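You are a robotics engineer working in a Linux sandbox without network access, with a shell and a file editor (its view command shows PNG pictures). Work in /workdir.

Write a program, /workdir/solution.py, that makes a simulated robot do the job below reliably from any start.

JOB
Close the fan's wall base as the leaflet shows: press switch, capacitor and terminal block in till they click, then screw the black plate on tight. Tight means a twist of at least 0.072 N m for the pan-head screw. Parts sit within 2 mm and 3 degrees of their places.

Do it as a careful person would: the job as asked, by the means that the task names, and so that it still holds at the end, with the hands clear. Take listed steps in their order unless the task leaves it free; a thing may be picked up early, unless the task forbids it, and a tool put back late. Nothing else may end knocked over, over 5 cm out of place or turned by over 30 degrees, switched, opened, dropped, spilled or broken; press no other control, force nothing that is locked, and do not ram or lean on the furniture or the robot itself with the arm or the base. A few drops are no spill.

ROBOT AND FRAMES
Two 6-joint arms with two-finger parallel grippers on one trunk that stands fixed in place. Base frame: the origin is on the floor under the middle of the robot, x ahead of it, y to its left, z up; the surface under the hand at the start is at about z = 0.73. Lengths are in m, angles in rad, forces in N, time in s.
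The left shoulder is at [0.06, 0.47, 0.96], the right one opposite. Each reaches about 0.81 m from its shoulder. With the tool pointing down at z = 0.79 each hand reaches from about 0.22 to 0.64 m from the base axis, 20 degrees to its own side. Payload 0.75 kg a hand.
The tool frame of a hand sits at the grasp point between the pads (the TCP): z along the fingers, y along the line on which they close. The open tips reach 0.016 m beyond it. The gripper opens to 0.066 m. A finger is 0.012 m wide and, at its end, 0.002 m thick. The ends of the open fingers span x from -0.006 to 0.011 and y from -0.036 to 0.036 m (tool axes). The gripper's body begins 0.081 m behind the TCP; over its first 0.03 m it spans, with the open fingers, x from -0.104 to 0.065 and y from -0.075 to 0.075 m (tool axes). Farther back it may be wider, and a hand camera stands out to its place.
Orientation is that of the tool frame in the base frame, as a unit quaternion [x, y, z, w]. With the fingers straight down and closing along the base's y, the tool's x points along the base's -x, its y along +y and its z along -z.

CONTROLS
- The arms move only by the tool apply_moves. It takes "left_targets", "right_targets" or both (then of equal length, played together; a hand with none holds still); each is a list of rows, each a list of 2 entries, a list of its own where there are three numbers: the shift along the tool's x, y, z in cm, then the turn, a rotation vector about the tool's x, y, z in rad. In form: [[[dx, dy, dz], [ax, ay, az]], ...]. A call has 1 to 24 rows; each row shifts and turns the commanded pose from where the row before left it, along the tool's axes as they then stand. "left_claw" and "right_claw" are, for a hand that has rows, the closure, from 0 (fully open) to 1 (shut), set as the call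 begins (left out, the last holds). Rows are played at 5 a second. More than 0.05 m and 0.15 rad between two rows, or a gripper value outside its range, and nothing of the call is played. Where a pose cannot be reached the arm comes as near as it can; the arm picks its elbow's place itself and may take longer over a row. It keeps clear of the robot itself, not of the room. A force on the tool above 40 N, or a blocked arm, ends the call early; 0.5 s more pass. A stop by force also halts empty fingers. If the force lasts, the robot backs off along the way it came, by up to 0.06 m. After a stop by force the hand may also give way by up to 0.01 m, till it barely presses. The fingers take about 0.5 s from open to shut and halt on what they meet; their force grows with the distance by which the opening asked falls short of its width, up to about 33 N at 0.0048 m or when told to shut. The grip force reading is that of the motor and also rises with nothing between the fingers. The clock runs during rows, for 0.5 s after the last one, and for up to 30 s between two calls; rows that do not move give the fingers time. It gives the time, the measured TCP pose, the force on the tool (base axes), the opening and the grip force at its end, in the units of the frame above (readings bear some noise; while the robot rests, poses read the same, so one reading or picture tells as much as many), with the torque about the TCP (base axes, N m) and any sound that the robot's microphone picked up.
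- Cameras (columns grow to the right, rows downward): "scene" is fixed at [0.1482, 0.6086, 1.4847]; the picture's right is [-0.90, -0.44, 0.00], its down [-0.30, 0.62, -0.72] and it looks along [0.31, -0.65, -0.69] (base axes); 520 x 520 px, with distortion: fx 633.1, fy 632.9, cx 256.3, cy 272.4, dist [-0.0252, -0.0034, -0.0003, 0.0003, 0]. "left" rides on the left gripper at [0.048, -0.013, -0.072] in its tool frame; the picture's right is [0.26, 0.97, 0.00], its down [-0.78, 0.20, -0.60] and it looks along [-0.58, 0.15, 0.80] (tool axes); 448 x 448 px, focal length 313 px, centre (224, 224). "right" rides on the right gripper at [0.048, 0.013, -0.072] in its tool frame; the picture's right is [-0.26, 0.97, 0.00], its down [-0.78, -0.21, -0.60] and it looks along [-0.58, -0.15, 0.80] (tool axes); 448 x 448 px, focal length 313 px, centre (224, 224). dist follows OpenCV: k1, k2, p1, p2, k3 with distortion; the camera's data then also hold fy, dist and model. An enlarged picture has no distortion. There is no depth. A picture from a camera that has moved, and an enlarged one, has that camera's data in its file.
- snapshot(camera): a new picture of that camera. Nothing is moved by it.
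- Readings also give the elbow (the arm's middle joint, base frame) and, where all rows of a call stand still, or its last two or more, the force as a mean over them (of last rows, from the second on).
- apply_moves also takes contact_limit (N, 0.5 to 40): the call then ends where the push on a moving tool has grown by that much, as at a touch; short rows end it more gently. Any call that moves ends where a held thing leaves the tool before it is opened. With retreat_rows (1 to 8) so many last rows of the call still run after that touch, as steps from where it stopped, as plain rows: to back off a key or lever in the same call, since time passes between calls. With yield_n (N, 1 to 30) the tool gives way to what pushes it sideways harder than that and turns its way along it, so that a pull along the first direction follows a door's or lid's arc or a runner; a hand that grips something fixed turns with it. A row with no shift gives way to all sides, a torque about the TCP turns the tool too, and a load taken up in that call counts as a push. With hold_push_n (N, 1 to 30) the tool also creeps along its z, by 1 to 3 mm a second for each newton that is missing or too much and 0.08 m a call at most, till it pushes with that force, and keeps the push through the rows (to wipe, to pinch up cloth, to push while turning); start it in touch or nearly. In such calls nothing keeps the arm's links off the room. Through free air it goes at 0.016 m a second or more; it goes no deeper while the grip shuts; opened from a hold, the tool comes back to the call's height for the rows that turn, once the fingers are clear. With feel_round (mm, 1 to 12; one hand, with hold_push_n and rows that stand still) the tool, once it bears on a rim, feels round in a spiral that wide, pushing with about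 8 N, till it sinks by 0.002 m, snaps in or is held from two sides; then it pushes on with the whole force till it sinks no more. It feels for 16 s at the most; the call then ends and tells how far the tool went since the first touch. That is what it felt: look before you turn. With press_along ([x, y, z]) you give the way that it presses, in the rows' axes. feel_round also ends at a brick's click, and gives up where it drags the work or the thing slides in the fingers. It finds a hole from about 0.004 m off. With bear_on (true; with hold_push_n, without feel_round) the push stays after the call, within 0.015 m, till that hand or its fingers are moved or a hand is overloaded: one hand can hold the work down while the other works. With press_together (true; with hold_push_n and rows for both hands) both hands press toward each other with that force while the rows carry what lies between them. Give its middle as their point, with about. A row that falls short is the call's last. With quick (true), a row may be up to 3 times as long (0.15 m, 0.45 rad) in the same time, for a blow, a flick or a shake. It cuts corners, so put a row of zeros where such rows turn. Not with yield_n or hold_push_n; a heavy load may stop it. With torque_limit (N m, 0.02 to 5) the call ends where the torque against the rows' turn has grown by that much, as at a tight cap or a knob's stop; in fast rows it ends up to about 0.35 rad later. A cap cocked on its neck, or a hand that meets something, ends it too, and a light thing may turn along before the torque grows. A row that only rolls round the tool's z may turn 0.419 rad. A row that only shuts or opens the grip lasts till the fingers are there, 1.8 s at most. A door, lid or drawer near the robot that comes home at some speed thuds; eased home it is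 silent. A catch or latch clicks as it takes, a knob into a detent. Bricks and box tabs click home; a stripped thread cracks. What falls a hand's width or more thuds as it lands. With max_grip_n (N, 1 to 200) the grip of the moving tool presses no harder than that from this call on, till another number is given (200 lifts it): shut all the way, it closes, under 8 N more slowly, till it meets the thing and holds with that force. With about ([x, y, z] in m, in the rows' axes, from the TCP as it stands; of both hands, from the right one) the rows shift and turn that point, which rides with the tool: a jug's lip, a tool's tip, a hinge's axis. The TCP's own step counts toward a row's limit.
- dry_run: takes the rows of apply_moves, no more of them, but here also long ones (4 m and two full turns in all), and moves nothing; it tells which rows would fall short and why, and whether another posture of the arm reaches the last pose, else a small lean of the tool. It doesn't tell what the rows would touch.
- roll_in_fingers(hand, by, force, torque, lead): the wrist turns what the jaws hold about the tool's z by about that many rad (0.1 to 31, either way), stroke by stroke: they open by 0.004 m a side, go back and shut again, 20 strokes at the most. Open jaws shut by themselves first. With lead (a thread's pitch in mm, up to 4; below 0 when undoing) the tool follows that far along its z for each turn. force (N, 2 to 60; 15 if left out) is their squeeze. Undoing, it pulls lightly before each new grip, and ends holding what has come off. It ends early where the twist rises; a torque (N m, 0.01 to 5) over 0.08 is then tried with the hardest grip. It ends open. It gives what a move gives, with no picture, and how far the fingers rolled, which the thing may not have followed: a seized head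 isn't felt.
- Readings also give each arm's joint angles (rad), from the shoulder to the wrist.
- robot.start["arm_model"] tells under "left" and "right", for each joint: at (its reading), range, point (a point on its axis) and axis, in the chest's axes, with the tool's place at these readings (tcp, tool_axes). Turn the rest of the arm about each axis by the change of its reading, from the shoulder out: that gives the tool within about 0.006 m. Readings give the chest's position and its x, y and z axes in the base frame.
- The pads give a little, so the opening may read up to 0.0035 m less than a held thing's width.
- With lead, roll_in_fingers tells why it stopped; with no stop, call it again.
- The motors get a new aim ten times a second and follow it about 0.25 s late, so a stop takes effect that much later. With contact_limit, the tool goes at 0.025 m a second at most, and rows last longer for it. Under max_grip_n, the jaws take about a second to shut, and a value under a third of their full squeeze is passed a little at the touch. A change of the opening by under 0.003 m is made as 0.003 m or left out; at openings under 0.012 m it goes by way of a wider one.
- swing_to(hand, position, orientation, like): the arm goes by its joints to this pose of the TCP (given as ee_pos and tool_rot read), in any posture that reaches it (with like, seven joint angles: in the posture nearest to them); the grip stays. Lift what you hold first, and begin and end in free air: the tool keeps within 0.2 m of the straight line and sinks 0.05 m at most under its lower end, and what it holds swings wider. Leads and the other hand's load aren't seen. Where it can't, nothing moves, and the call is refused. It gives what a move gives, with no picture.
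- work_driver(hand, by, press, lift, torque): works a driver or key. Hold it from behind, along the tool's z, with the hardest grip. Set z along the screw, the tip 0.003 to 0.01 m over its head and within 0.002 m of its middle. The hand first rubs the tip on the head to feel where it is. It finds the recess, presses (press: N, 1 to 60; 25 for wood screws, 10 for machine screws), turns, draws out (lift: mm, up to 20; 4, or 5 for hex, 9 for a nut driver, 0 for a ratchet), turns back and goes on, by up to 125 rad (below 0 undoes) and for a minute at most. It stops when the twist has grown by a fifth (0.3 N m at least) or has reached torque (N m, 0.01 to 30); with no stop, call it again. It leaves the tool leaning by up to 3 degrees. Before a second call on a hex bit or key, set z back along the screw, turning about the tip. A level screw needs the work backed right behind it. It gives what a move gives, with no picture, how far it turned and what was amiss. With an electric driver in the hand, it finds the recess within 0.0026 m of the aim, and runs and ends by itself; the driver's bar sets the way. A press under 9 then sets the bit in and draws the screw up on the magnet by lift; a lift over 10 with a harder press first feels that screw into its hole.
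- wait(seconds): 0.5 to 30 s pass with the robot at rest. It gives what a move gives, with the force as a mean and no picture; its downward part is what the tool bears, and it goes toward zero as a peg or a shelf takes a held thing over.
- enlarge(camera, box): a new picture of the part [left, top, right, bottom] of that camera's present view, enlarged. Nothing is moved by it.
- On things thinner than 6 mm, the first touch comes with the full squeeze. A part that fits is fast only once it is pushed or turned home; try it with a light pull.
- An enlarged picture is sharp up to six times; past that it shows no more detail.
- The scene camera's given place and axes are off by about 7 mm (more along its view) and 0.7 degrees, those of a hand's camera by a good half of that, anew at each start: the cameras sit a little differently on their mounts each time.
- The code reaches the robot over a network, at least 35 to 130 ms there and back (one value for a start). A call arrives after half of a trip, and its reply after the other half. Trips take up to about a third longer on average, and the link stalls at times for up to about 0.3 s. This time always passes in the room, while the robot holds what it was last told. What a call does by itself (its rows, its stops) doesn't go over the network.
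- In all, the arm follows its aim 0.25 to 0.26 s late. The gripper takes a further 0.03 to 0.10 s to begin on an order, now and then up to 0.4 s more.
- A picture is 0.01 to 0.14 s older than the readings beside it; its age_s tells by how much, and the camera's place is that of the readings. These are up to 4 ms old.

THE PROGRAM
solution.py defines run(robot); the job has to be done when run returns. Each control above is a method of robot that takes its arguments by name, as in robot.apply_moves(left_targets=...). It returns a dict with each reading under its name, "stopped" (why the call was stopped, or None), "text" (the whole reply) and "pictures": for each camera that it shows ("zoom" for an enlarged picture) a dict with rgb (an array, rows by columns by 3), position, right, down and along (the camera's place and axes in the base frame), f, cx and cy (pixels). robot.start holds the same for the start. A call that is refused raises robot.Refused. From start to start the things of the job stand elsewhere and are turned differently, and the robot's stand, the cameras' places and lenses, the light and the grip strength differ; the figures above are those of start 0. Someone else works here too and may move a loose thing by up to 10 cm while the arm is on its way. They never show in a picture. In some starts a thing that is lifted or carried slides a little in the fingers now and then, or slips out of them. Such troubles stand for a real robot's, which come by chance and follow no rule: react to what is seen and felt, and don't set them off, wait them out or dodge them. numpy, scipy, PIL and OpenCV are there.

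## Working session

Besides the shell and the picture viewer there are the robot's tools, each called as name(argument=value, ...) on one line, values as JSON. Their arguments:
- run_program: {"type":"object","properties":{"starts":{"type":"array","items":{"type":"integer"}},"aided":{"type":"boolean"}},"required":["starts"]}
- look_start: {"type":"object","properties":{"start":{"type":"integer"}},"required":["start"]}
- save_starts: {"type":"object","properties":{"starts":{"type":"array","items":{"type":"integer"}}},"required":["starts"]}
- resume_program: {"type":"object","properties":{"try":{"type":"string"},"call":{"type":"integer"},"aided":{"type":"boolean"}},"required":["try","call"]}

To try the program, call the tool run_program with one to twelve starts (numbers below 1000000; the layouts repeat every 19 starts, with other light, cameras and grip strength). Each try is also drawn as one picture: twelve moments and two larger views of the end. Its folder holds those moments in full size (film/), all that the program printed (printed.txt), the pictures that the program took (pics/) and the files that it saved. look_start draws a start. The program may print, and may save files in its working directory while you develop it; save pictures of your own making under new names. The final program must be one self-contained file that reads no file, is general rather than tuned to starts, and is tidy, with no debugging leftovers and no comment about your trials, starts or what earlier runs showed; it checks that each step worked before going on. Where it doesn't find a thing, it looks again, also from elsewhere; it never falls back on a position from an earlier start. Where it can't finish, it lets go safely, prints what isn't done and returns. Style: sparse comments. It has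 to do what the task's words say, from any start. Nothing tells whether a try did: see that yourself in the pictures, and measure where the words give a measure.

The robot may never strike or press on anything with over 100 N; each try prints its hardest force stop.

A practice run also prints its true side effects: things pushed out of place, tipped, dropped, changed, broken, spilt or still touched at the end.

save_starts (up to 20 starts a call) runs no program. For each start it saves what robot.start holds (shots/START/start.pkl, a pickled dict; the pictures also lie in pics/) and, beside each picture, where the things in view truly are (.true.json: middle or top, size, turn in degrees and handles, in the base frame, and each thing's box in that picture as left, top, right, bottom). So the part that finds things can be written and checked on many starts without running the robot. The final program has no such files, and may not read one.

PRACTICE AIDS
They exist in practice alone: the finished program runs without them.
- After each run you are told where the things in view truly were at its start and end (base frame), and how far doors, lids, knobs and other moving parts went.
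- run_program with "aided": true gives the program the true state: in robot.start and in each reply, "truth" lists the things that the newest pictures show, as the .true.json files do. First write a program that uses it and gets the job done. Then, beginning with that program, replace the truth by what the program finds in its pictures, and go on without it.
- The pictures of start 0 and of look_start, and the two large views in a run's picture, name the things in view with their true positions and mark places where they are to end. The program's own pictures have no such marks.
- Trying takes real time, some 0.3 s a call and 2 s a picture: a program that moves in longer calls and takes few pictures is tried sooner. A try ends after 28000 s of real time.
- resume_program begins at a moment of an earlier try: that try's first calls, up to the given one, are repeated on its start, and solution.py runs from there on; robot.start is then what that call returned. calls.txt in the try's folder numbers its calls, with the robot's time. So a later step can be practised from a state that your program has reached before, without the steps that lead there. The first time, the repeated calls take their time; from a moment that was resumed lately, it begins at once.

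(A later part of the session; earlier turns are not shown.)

```bash
cd /workdir && for s in 0 3 4 5 8 9 12 15; do echo "#### $s"; grep -a "^   dip\|^felt\|^side\|TROUBLE\|^plan screw\|=== STEP\|^floor" runs/057_start$s/out.txt | sed -n '/STEP 7/,$p' | cut -c1-190; done | head -330
```

```text
#### 0
=== STEP 7 fastening screw 1 call 520 time 839.5
plan screw direct -1.00 chosen 0.48 here 1.00 last 1.00 lean 37 [0.5  0.38 0.74 1.36 0.   0.  ]
plan screw direct 0.96 chosen 0.96 here 1.00 last 1.00 lean 38 None
side [-2.15 -2.92 10.02] believed [ 0.08 -1.37 12.03] [ 0.01 -0.02  1.  ] share 0.63
   dip from [-0.41 -0.18  1.18]
felt None [6.0, 6.5, 7.2] gap 7.6
   dip [-2.03 -2.27 -7.91]
floor left 0.625 head over it 5.117 1.621 2.85
=== STEP 8 fastening screw 2 call 791 time 1264.8
plan screw direct 0.96 chosen 0.96 here 1.00 last 1.00 lean 38 None
side [ 2.06 -4.98 12.36] believed [ 0.47 -0.32 12.97] [-0.03 -0.    1.  ] share 0.62
   dip from [0.09 0.13 1.33]
felt stopped in row 6 (left hand): it sank and bears again, or is held from two sides; the commanded pose is now the measured one [-4.5, 2.1, 0.4] gap 7.8
   dip [ 0.55 -0.49 -7.46]
floor left 0.616 head over it 5.108 -2.675 0.125
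=== STEP 9 fastening screw 3 call 1044 time 1651.3
plan screw direct -0.28 chosen 0.48 here 1.00 last 0.99 lean 37 [0.5  0.3  0.74 1.36 0.   0.  ]
plan screw direct 0.96 chosen 0.96 here 1.00 last 0.99 lean 38 None
side [ 2.51 -6.26 11.33] believed [ 0.91 -1.04 12.79] [-0.01 -0.03  1.  ] share 0.56
   dip from [ 0.14 -0.31  1.73]
felt None [2.3, -3.0, 9.1] gap 7.8
   dip [ 1.13 -1.77 -7.02]
floor right 1.549 head over it 5.048 -2.85 -1.239
=== STEP 10 fastening screw 4 call 1345 time 2131.3
plan screw direct 0.29 chosen 0.48 here 1.00 last 0.99 lean 2 [0.5  0.28 0.74 1.36 0.   0.  ]
plan screw direct 0.96 chosen 0.96 here 1.00 last 0.99 lean 38 None
side [ 2.52 -1.86  9.75] believed [ 0.56 -0.74 12.17] [ 0.01 -0.03  1.  ] share 0.61
   dip from [ 1.06 -0.85  4.37]
felt stopped in row 6 (left hand): the force on the tool passed its limit at 40 N (the readings are from after the stop); the commanded pose is now the measured one [6.0, -6.0, -1.4] gap 7.8
   dip [ 0.8 -1.1 -8.5]
floor right 1.149 head over it 3.951 0.137 2.85
=== STEP 11 putting the board back call 1647 time 2587.2
#### 3
=== STEP 7 fastening screw 1 call 639 time 1040.6
plan screw direct 0.96 chosen 0.96 here 1.00 last 1.00 lean 38 None
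side [-0.15 -0.56  7.66] believed [-1.25 -1.02 11.1 ] [-0.01  0.01  1.  ] share 0.60
   dip from [0.28 0.22 1.48]
felt None [-0.3, 1.0, 6.1] gap 7.8
   dip [ 1.99 -0.63 -8.95]
floor left 1.338 head over it 4.997 1.618 2.85
=== STEP 8 fastening screw 2 call 861 time 1394.5
plan screw direct -1.00 chosen 0.48 here 1.00 last 1.00 lean 7 [0.48 0.28 0.74 1.36 0.   0.  ]
plan screw direct 0.96 chosen 0.96 here 1.00 last 1.00 lean 38 None
side [-0.66  0.91  8.94] believed [ 0.54  0.68 10.81] [-0.04  0.01  1.  ] share 0.65
   dip from [ 0.55 -0.13  1.62]
felt stopped in row 6 (left hand): the held thing left the tool; the commanded pose is now the measured one [0.2, 0.3, 0.3] gap 0.0
TROUBLE fastening screw 2 : the screw has slipped call 926 
plan screw direct -1.00 chosen 0.48 here 1.00 last 1.00 lean 37 [0.48 0.28 0.74 1.36 0.   0.  ]
plan screw direct 0.96 chosen 0.96 here 1.00 last 1.00 lean 33 None
side [-3.6  -1.82 15.43] believed [ 0.49  0.65 12.14] [ 0.02 -0.01  1.  ] share 0.60
   dip from [ 2.41  6.88 -2.44]
felt None [7.7, -3.9, 4.0] gap 7.8
   dip [ 3.21  5.71 -2.35]
side [-0.38 -6.7  16.43] believed [ 0.96 -0.45 11.95] [0.   0.67 0.74] share 0.62
side [4.72 0.08 7.84] believed [-0.58  0.69 10.33] [-0.1  -0.04  0.99] share 0.65
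   dip from [-0.05 -0.16  1.55]
felt stopped in row 6 (left hand): it sank and bears again, or is held from two sides; the commanded pose is now the measured one [-1.6, 1.4, 2.0] gap 7.8
   dip [ 0.17  1.39 -7.5 ]
floor left 5.985 head over it 0.163 -2.683 0.117
TROUBLE fastening screw 2 : a screw does not go home call 1586 
TROUBLE fastening screw 2 : a place is beyond the left arm's reach call 1607 
TROUBLE fastening screw 2 : a place is beyond the left arm's reach call 1620 
TROUBLE fastening screw 2 : a place is beyond the left arm's reach call 1632 
TROUBLE fastening screw 2 : a place is beyond the left arm's reach call 1644 
TROUBLE fastening screw 2 : a place is beyond the left arm's reach call 1656 
TROUBLE fastening screw 2 : a place is beyond the left arm's reach call 1668 
#### 4
=== STEP 7 fastening screw 1 call 680 time 1216.0
plan screw direct 0.95 chosen 0.95 here 1.00 last 1.00 lean 28 None
TROUBLE fastening screw 1 : the fingers do not get round the screw call 698 
plan screw direct 0.96 chosen 0.96 here 1.00 last 1.00 lean 33 None
TROUBLE fastening screw 1 : the fingers do not get round the screw call 728 
plan screw direct 0.30 chosen 0.48 here 1.00 last 1.00 lean 17 [0.48 0.28 0.74 1.36 0.   0.  ]
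plan screw direct 0.96 chosen 0.96 here 1.00 last 1.00 lean 38 None
side [-1.48  0.81  9.91] believed [-0.56  0.66 10.56] [ 0.01 -0.06  1.  ] share 0.67
   dip from [-0.28 -0.25  1.57]
felt None [1.1, 1.6, 7.8] gap 7.8
   dip [ 3.17  0.32 -6.2 ]
TROUBLE fastening screw 1 : a screw's head cannot be seen call 844 
plan screw direct -1.00 chosen 0.48 here 1.00 last 1.00 lean 17 [0.48 0.28 0.74 1.36 0.   0.  ]
plan screw direct 0.96 chosen 0.96 here 1.00 last 1.00 lean 38 None
side [4.45 7.03 6.25] believed [-0.4   0.41 11.8 ] [-0.05 -0.2   0.98] share 0.56
side [-3.76 -6.25 15.87] believed [-0.85 -0.56 11.81] [0.04 0.15 0.99] share 0.58
side [4.18 5.12 6.68] believed [ 0.07 -0.65 11.15] [-0.05  0.01  1.  ] share 0.64
   dip from [ 0.54 -0.95  2.67]
felt stopped in row 6 (left hand): it sank and bears again, or is held from two sides; the commanded pose is now the measured one [0.9, -1.4, 0.7] gap 7.8
   dip [-4.99  0.33 -5.54]
felt None [-2.5, 2.3, 7.2] gap 7.7
   dip [-3.57 -1.3  -5.8 ]
side [-4.26 -1.14 13.27] believed [1.07 0.37 9.96] [-0.04 -0.02  1.  ] share 0.63
   dip from [-0.15  0.63  1.9 ]
felt None [-6.8, 3.6, 9.7] gap 7.7
   dip [ 1.87 -0.77 -2.97]
felt None [-4.9, 3.6, 10.7] gap 7.7
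   dip [ 2.35 -4.19 -3.24]
side [ 5.29 -3.56 11.71] believed [-0.06 -0.64 10.4 ] [0.01 0.02 1.  ] share 0.52
   dip from [ 0.57 -0.11  2.36]
felt None [-6.9, 3.5, 11.7] gap 7.8
   dip [ 2.07 -0.58 -2.  ]
side [-4.41 -2.35 14.57] believed [ 1.11 -0.53 10.7 ] [-0.01 -0.09  1.  ] share 0.60
   dip from [ 0.05 -0.24  1.95]
felt stopped in row 6 (left hand): it sank and bears again, or is held from two sides; the commanded pose is now the measured one [-0.8, 0.9, 0.1] gap 7.7
   dip [ 1.78 -1.7  -4.23]
felt None [-6.4, 3.7, 11.1] gap 7.7
   dip [ 3.36 -2.88 -4.1 ]
TROUBLE fastening screw 1 : the screw does not go into its hole call 1074 
plan screw direct 0.96 chosen 0.96 here 1.00 last 1.00 lean 38 None
side [-0.85  2.22  9.79] believed [-0.09  0.83 10.07] [-0.1  -0.09  0.99] share 0.59
   dip from [0.4  0.36 0.92]
felt None [-4.3, -5.1, 7.6] gap 7.8
   dip [ 1.58  2.4  -6.09]
floor left 0.332 head over it 4.92 1.599 2.85
=== STEP 8 fastening screw 2 call 1341 time 2441.6
plan screw direct 0.96 chosen 0.96 here 1.00 last 1.00 lean 38 None
TROUBLE fastening screw 2 : the fingers do not get round the screw call 1358 
plan screw direct 0.96 chosen 0.96 here 1.00 last 1.00 lean 38 None
side [-0.42  2.61 13.13] believed [ 0.13  1.27 12.18] [ 0.01 -0.02  1.  ] share 0.62
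   dip from [ 0.32 -0.27  1.39]
felt None [-2.0, 4.4, 10.9] gap 7.7
   dip [-1.31 -1.37 -5.57]
felt None [-8.4, 5.1, 10.0] gap 7.7
   dip [ 0.09 -2.31 -5.36]
side [ 2.27  2.97 11.08] believed [ 1.03  0.79 10.69] [-0.04 -0.09  0.99] share 0.59
   dip from [-0.62 -0.2   0.88]
felt None [0.4, -2.3, 8.5] gap 7.7
   dip [ 0.65 -0.94 -0.19]
side [ 0.22 -1.66 11.29] believed [ 0.37 -1.3  11.15] [-0.12 -0.04  0.99] share 0.63
   dip from [ 0.26 -0.83  1.85]
felt None [7.3, -3.6, 4.8] gap 7.7
   dip [ 4.68 -4.05 -0.37]
side [-2.15  1.44 11.66] believed [-0.89  0.51 10.68] [-0.12 -0.1   0.99] share 0.67
side [-0.43 -0.38  9.79] believed [-1.31 -0.66 10.28] [0.02 0.02 1.  ] share 0.64
   dip from [0.03 0.27 0.88]
felt None [-1.1, -2.1, 8.9] gap 7.8
   dip [-0.27  0.13 -3.26]
felt None [-7.5, 3.9, 10.7] gap 7.8
   dip [ 0.28 -1.54 -3.21]
side [-0.09  0.09 11.35] believed [ 0.42 -0.81 11.55] [-0.06  0.03  1.  ] share 0.65
   dip from [ 0.35 -0.18 -0.27]
felt None [-1.1, -2.0, 8.5] gap 7.8
   dip [ 0.29 -0.46 -3.11]
felt None [-6.1, 3.6, 10.6] gap 7.8
   dip [ 2.17 -1.82 -3.36]
TROUBLE fastening screw 2 : the screw does not go into its hole call 1509 
plan screw direct -1.00 chosen 0.48 here 1.00 last 1.00 lean 17 [0.48 0.28 0.74 1.36 0.   0.  ]
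plan screw direct 0.96 chosen 0.96 here 1.00 last 1.00 lean 38 None
side [ 0.85 -0.23  9.15] believed [ 1.23  0.23 11.09] [-0.04 -0.01  1.  ] share 0.63
   dip from [-0.24 -0.49  1.92]
felt stopped in row 6 (left hand): it sank and bears again, or is held from two sides; the commanded pose is now the measured one [-4.7, 2.6, 1.1] gap 7.9
   dip [-1.37  0.8  -7.67]
floor left 1.385 head over it 5.026 -2.683 0.117
=== STEP 9 fastening screw 3 call 1800 time 3357.4
plan screw direct 0.47 chosen 0.48 here 1.00 last 0.99 lean 17 [0.48 0.28 0.74 1.36 0.   0.  ]
plan screw direct 0.96 chosen 0.96 here 1.00 last 0.99 lean 38 None
side [-0.98 -0.94 10.73] believed [-0.5  -0.47 11.07] [-0.   -0.02  1.  ] share 0.65
   dip from [1.73 0.54 1.93]
felt None [5.3, -6.2, 5.6] gap 7.9
   dip [ 2.32 -0.56  0.31]
side [1.36 2.79 9.99] believed [ 0.62  1.39 10.18] [-0.06 -0.05  1.  ] share 0.64
   dip from [0.3  0.   2.08]
felt None [-1.9, -2.8, 7.6] gap 7.9
   dip [ 1.87 -0.28 -7.2 ]
floor right 1.179 head over it 4.957 -2.85 -1.341
=== STEP 10 fastening screw 4 call 2123 time 3895.0
plan screw direct 0.09 chosen 0.37 here 0.74 last 0.99 lean 9 [0.48 0.28 0.74 1.36 0.   0.  ]
plan screw direct 0.96 chosen 0.96 here 1.00 last 0.99 lean 38 None
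side [-2.05  1.9  10.21] believed [-1.06 -1.03 11.45] [-0.03 -0.02  1.  ] share 0.54
   dip from [-0.46 -0.34  1.67]
felt stopped in row 6 (left hand): it sank and bears again, or is held from two sides; the commanded pose is now the measured one [2.8, -2.9, 0.8] gap 7.9
   dip [ 1.59 -2.85 -6.78]
floor right 1.213 head over it 5.027 0.035 2.835
#### 5
=== STEP 7 fastening screw 1 call 554 time 933.5
plan screw direct -1.00 chosen -0.20 here -0.55 last 1.00 lean 166 [0.5  0.28 0.74 1.36 0.   0.  ]
TROUBLE fastening screw 1 : the fingers did not close on the screw call 582 
plan screw direct -1.00 chosen 0.03 here 0.05 last 1.00 lean 42 [0.5  0.28 0.74 1.36 0.   0.  ]
plan screw direct 0.96 chosen 0.96 here 1.00 last 1.00 lean 38 None
side [-1.45  0.91 10.69] believed [-0.39  0.83 12.47] [-0.03 -0.03  1.  ] share 0.72
   dip from [0.36 0.03 1.76]
felt None [7.0, -3.7, 4.0] gap 7.8
   dip [ 3.86 -3.74 -0.52]
side [ 2.42  1.3  11.71] believed [ 1.63  0.14 10.93] [-0.04 -0.02  1.  ] share 0.67
   dip from [-0.16  0.01  1.61]
felt None [-9.4, 4.5, 14.3] gap 7.8
   dip [ 1.74 -0.42 -7.36]
floor left 0.615 head over it 5.225 1.623 2.85
=== STEP 8 fastening screw 2 call 876 time 1478.0
plan screw direct 0.95 chosen 0.95 here 0.99 last 1.00 lean 28 None
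side [-0.42  0.14 12.04] believed [ 0.36  0.12 13.21] [-0.07 -0.03  1.  ] share 0.63
   dip from [-0.32 -0.37  2.14]
felt stopped in row 6 (left hand): it sank and bears again, or is held from two sides; the commanded pose is now the measured one [-0.1, 0.4, 1.0] gap 7.8
   dip [ 0.05 -0.07 -5.75]
felt None [-8.5, 4.7, 10.1] gap 7.8
   dip [ 0.92 -0.87 -5.94]
side [ 0.74 -0.39 10.01] believed [ 0.81 -0.49  9.92] [-0.05  0.01  1.  ] share 0.66
   dip from [0.41 0.55 1.53]
felt None [6.3, 0.6, 5.3] gap 7.8
   dip [ 1.4  -1.39 -5.48]
felt None [-8.3, 4.6, 11.2] gap 7.8
   dip [ 1.91 -2.27 -5.64]
side [-1.91  0.52 10.22] believed [-1.16 -1.05 10.18] [-0.07 -0.    1.  ] share 0.66
   dip from [-0.29  0.16  0.51]
felt None [7.3, -2.0, 5.0] gap 7.8
   dip [ 0.64 -0.7  -5.29]
felt None [0.0, 1.2, 9.5] gap 7.8
   dip [ 1.81 -1.29 -4.9 ]
side [ 0.73  0.67 10.16] believed [ 0.84 -1.06  9.98] [-0.09 -0.05  0.99] share 0.58
   dip from [ 0.06 -0.12  1.69]
felt None [-1.2, -0.9, 10.0] gap 7.8
   dip [ 0.57 -1.13 -4.62]
felt None [-4.7, -0.1, 9.8] gap 7.8
   dip [ 0.09 -1.36 -4.47]
side [ 0.28  0.68 12.55] believed [ 0.38 -1.41 12.01] [-0.09 -0.14  0.99] share 0.59
side [ 0.38  0.15 12.6 ] believed [-0.06 -0.26 12.66] [-0.05 -0.06  1.  ] share 0.59
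TROUBLE fastening screw 2 : a move was stopped: stopped in row 5 (left hand): the force on the tool passed its limit at 47 N (the readings are from after the stop); the commanded pose is now
plan screw direct 0.96 chosen 0.96 here 1.00 last 1.00 lean 33 None
side [-1.45 -0.63  9.57] believed [-0.38  0.29 12.4 ] [-0.04 -0.04  1.  ] share 0.60
   dip from [0.23 0.51 1.71]
felt None [5.0, -0.2, 6.6] gap 7.8
   dip [ 0.93  0.05 -7.35]
floor left 0.95 head over it 5.184 -2.667 0.133
=== STEP 9 fastening screw 3 call 1270 time 2223.8
plan screw direct -1.00 chosen 0.48 here 1.00 last 0.99 lean 12 [0.5  0.28 0.74 1.36 0.   0.  ]
plan screw direct 0.96 chosen 0.96 here 1.00 last 0.99 lean 38 None
side [ 1.3  -0.59 10.81] believed [ 0.59  0.24 11.34] [ 0.02 -0.07  1.  ] share 0.55
   dip from [0.19 0.02 2.44]
felt None [5.7, 1.0, 8.9] gap 7.8
   dip [ 1.41 -4.59 -7.18]
floor right 1.662 head over it 4.801 -2.85 -1.351
=== STEP 10 fastening screw 4 call 1533 time 2651.6
plan screw direct 0.96 chosen 0.96 here 1.00 last 0.99 lean 33 None
side [ 1.74  4.89 12.71] believed [ 0.92  0.32 13.16] [-0.03 -0.14  0.99] share 0.50
side [ 0.76 -0.07 12.53] believed [ 1.1   0.29 12.91] [-0.    0.08  1.  ] share 0.51
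   dip from [ 0.3  -0.01  2.04]
felt None [8.2, -12.7, 2.8] gap 7.8
   dip [-0.34  2.21 -7.42]
floor right 0.873 head over it 4.711 0.026 2.826
=== STEP 11 putting the board back call 1785 time 3056.8
#### 8
=== STEP 7 fastening screw 1 call 497 time 833.7
plan screw direct -1.00 chosen 0.48 here 0.96 last 1.00 lean 42 [0.48 0.32 0.74 1.36 0.   0.  ]
plan screw direct 0.96 chosen 0.96 here 1.00 last 1.00 lean 38 None
side [-2.4  -0.6  11.34] believed [-1.21 -0.32 12.13] [ 0.03 -0.    1.  ] share 0.84
   dip from [ 0.07 -0.12  1.85]
felt stopped in row 6 (left hand): it sank and bears again, or is held from two sides; the commanded pose is now the measured one [-1.5, 0.7, -1.4] gap 7.7
   dip [-0.87 -0.57 -7.21]
floor left 0.862 head over it 5.122 1.51 2.85
TROUBLE fastening screw 1 : a screw's head cannot be seen call 643 
floor left 1.039 head over it 4.821 1.599 2.85
=== STEP 8 fastening screw 2 call 829 time 1365.5
plan screw direct -1.00 chosen 0.48 here 1.00 last 1.00 lean 12 [0.5  0.3  0.74 1.36 0.   0.  ]
plan screw direct 0.96 chosen 0.96 here 1.00 last 1.00 lean 38 None
side [-2.1  -2.59  7.03] believed [-1.22  0.46 10.  ] [-0.07  0.01  1.  ] share 0.72
   dip from [0.24 0.64 1.38]
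felt None [3.7, 0.2, 9.7] gap 7.7
   dip [ 0.63 -0.53 -7.53]
floor left 1.352 head over it 5.12 -2.701 0.099
=== STEP 9 fastening screw 3 call 1089 time 1767.9
plan screw direct 0.91 chosen 0.91 here 1.00 last 1.00 lean 23 None
side [ 1.97 -3.25  9.69] believed [-0.08  0.   10.23] [-0.01 -0.01  1.  ] share 0.67
   dip from [-0.23  0.1   1.18]
felt None [-1.3, 7.0, 9.4] gap 7.7
   dip [ 0.47  0.22 -5.97]
felt None [-0.2, -4.2, 5.2] gap 7.7
   dip [ 2.18 -1.76 -5.99]
side [-1.94  1.13 11.37] believed [-0.98  0.24 11.57] [-0.    0.04  1.  ] share 0.79
   dip from [0.39 0.01 1.07]
felt None [3.1, -9.8, 6.4] gap 7.7
   dip [ 0.69  1.02 -5.7 ]
felt None [-2.0, 3.9, 7.1] gap 7.7
   dip [ 1.82 -1.34 -5.41]
side [-0.04 -0.03 11.58] believed [ 0.95  0.23 11.22] [0.   0.07 1.  ] share 0.81
   dip from [ 0.13 -0.3   0.59]
felt None [-1.7, 7.6, 12.3] gap 7.7
   dip [-0.44  0.62 -5.01]
felt None [-0.6, -1.5, 8.4] gap 7.7
   dip [ 0.75 -1.11 -4.06]
side [-0.01  1.12 11.03] believed [ 0.63 -0.41 10.9 ] [0.06 0.04 1.  ] share 0.68
   dip from [0.5  0.41 1.84]
felt stopped in row 6 (left hand): it sank and bears again, or is held from two sides; the commanded pose is now the measured one [0.1, -2.7, 0.1] gap 7.7
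   dip [-1.32  3.07 -3.89]
felt None [-2.7, 2.6, 10.9] gap 7.7
   dip [ 0.43  4.36 -2.69]
side [ 1.28 -3.4  12.27] believed [ 0.79  0.73 12.02] [-0.02  0.19  0.98] share 0.79
side [ 0.93 -0.09 13.62] believed [ 0.79 -0.27 13.28] [-0.01  0.02  1.  ] share 0.82
   dip from [ 0.1  -0.32  1.96]
felt None [-0.4, -4.0, 10.4] gap 7.7
   dip [ 0.35 -1.88 -5.04]
felt None [-1.2, -2.7, 8.9] gap 7.7
   dip [ 1.38 -4.76 -3.92]
TROUBLE fastening screw 3 : the screw does not go into its hole call 1225 
plan screw direct 1.00 chosen 1.00 here 1.00 last 1.00 lean 8 None
side [ 1.06 -1.15 11.4 ] believed [ 0.2  -0.64 10.11] [-0.07 -0.1   0.99] share 0.60
   dip from [-0.06  0.2   1.47]
felt stopped in row 6 (left hand): it sank and bears again, or is held from two sides; the commanded pose is now the measured one [-2.8, 3.1, -0.7] gap 7.7
   dip [ 0.3 -0.9 -5.9]
felt None [-2.7, 3.8, 9.1] gap 7.7
   dip [ 0.93 -1.77 -5.55]
side [-0.43  0.32  8.47] believed [-0.11  0.76  8.22] [0.   0.05 1.  ] share 0.69
   dip from [0.19 0.02 1.52]
felt None [-5.9, 0.6, 8.1] gap 7.7
   dip [ 0.8  -1.   -4.84]
felt None [3.9, -6.0, 5.4] gap 7.7
   dip [ 1.7  -2.85 -4.85]
side [-0.58  2.32 10.45] believed [ 0.45  0.04 10.93] [-0.03  0.05  1.  ] share 0.78
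   dip from [-0.13 -0.01  1.39]
felt stopped in row 6 (left hand): it sank and bears again, or is held from two sides; the commanded pose is now the measured one [-4.6, 6.6, 0.0] gap 7.7
   dip [ 1.79 -2.27 -3.94]
felt None [-6.1, 8.9, 7.4] gap 7.7
   dip [ 2.74 -4.48 -4.82]
side [-0.69  6.13 10.  ] believed [0.92 0.43 9.31] [ 0.01 -0.29  0.96] share 0.80
side [ 0.77  0.45 12.69] believed [ 0.14 -0.13 12.41] [-0.07 -0.14  0.99] share 0.61
side [ 0.81 -1.31 12.07] believed [ 0.81 -1.   12.22] [-0.06  0.04  1.  ] share 0.62
   dip from [-0.   -0.21  1.86]
felt None [-4.7, 5.3, 12.1] gap 7.7
   dip [-1.54  2.56 -3.45]
felt None [4.6, -5.8, 3.9] gap 7.7
   dip [-0.72  1.3  -3.81]
TROUBLE fastening screw 3 : the screw does not go into its hole call 1407 
plan screw direct 0.96 chosen 0.96 here 1.00 last 1.00 lean 38 None
side [ 0.36 -0.45 12.82] believed [ 0.42 -0.12 12.71] [-0.01 -0.08  1.  ] share 0.69
   dip from [ 0.15 -0.39  1.92]
felt None [-5.1, 3.3, 9.6] gap 7.7
   dip [ 5.53 -4.16  0.55]
side [-0.06  0.17 12.65] believed [ 0.04  0.11 12.61] [-0.   -0.03  1.  ] share 0.74
   dip from [ 1.14 -0.58  2.41]
felt stopped in row 6 (left hand): it sank and bears again, or is held from two sides; the commanded pose is now the measured one [-2.0, 3.6, 0.7] gap 7.7
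   dip [-0.64 -3.52 -5.32]
felt None [0.8, -1.1, 9.0] gap 7.7
```

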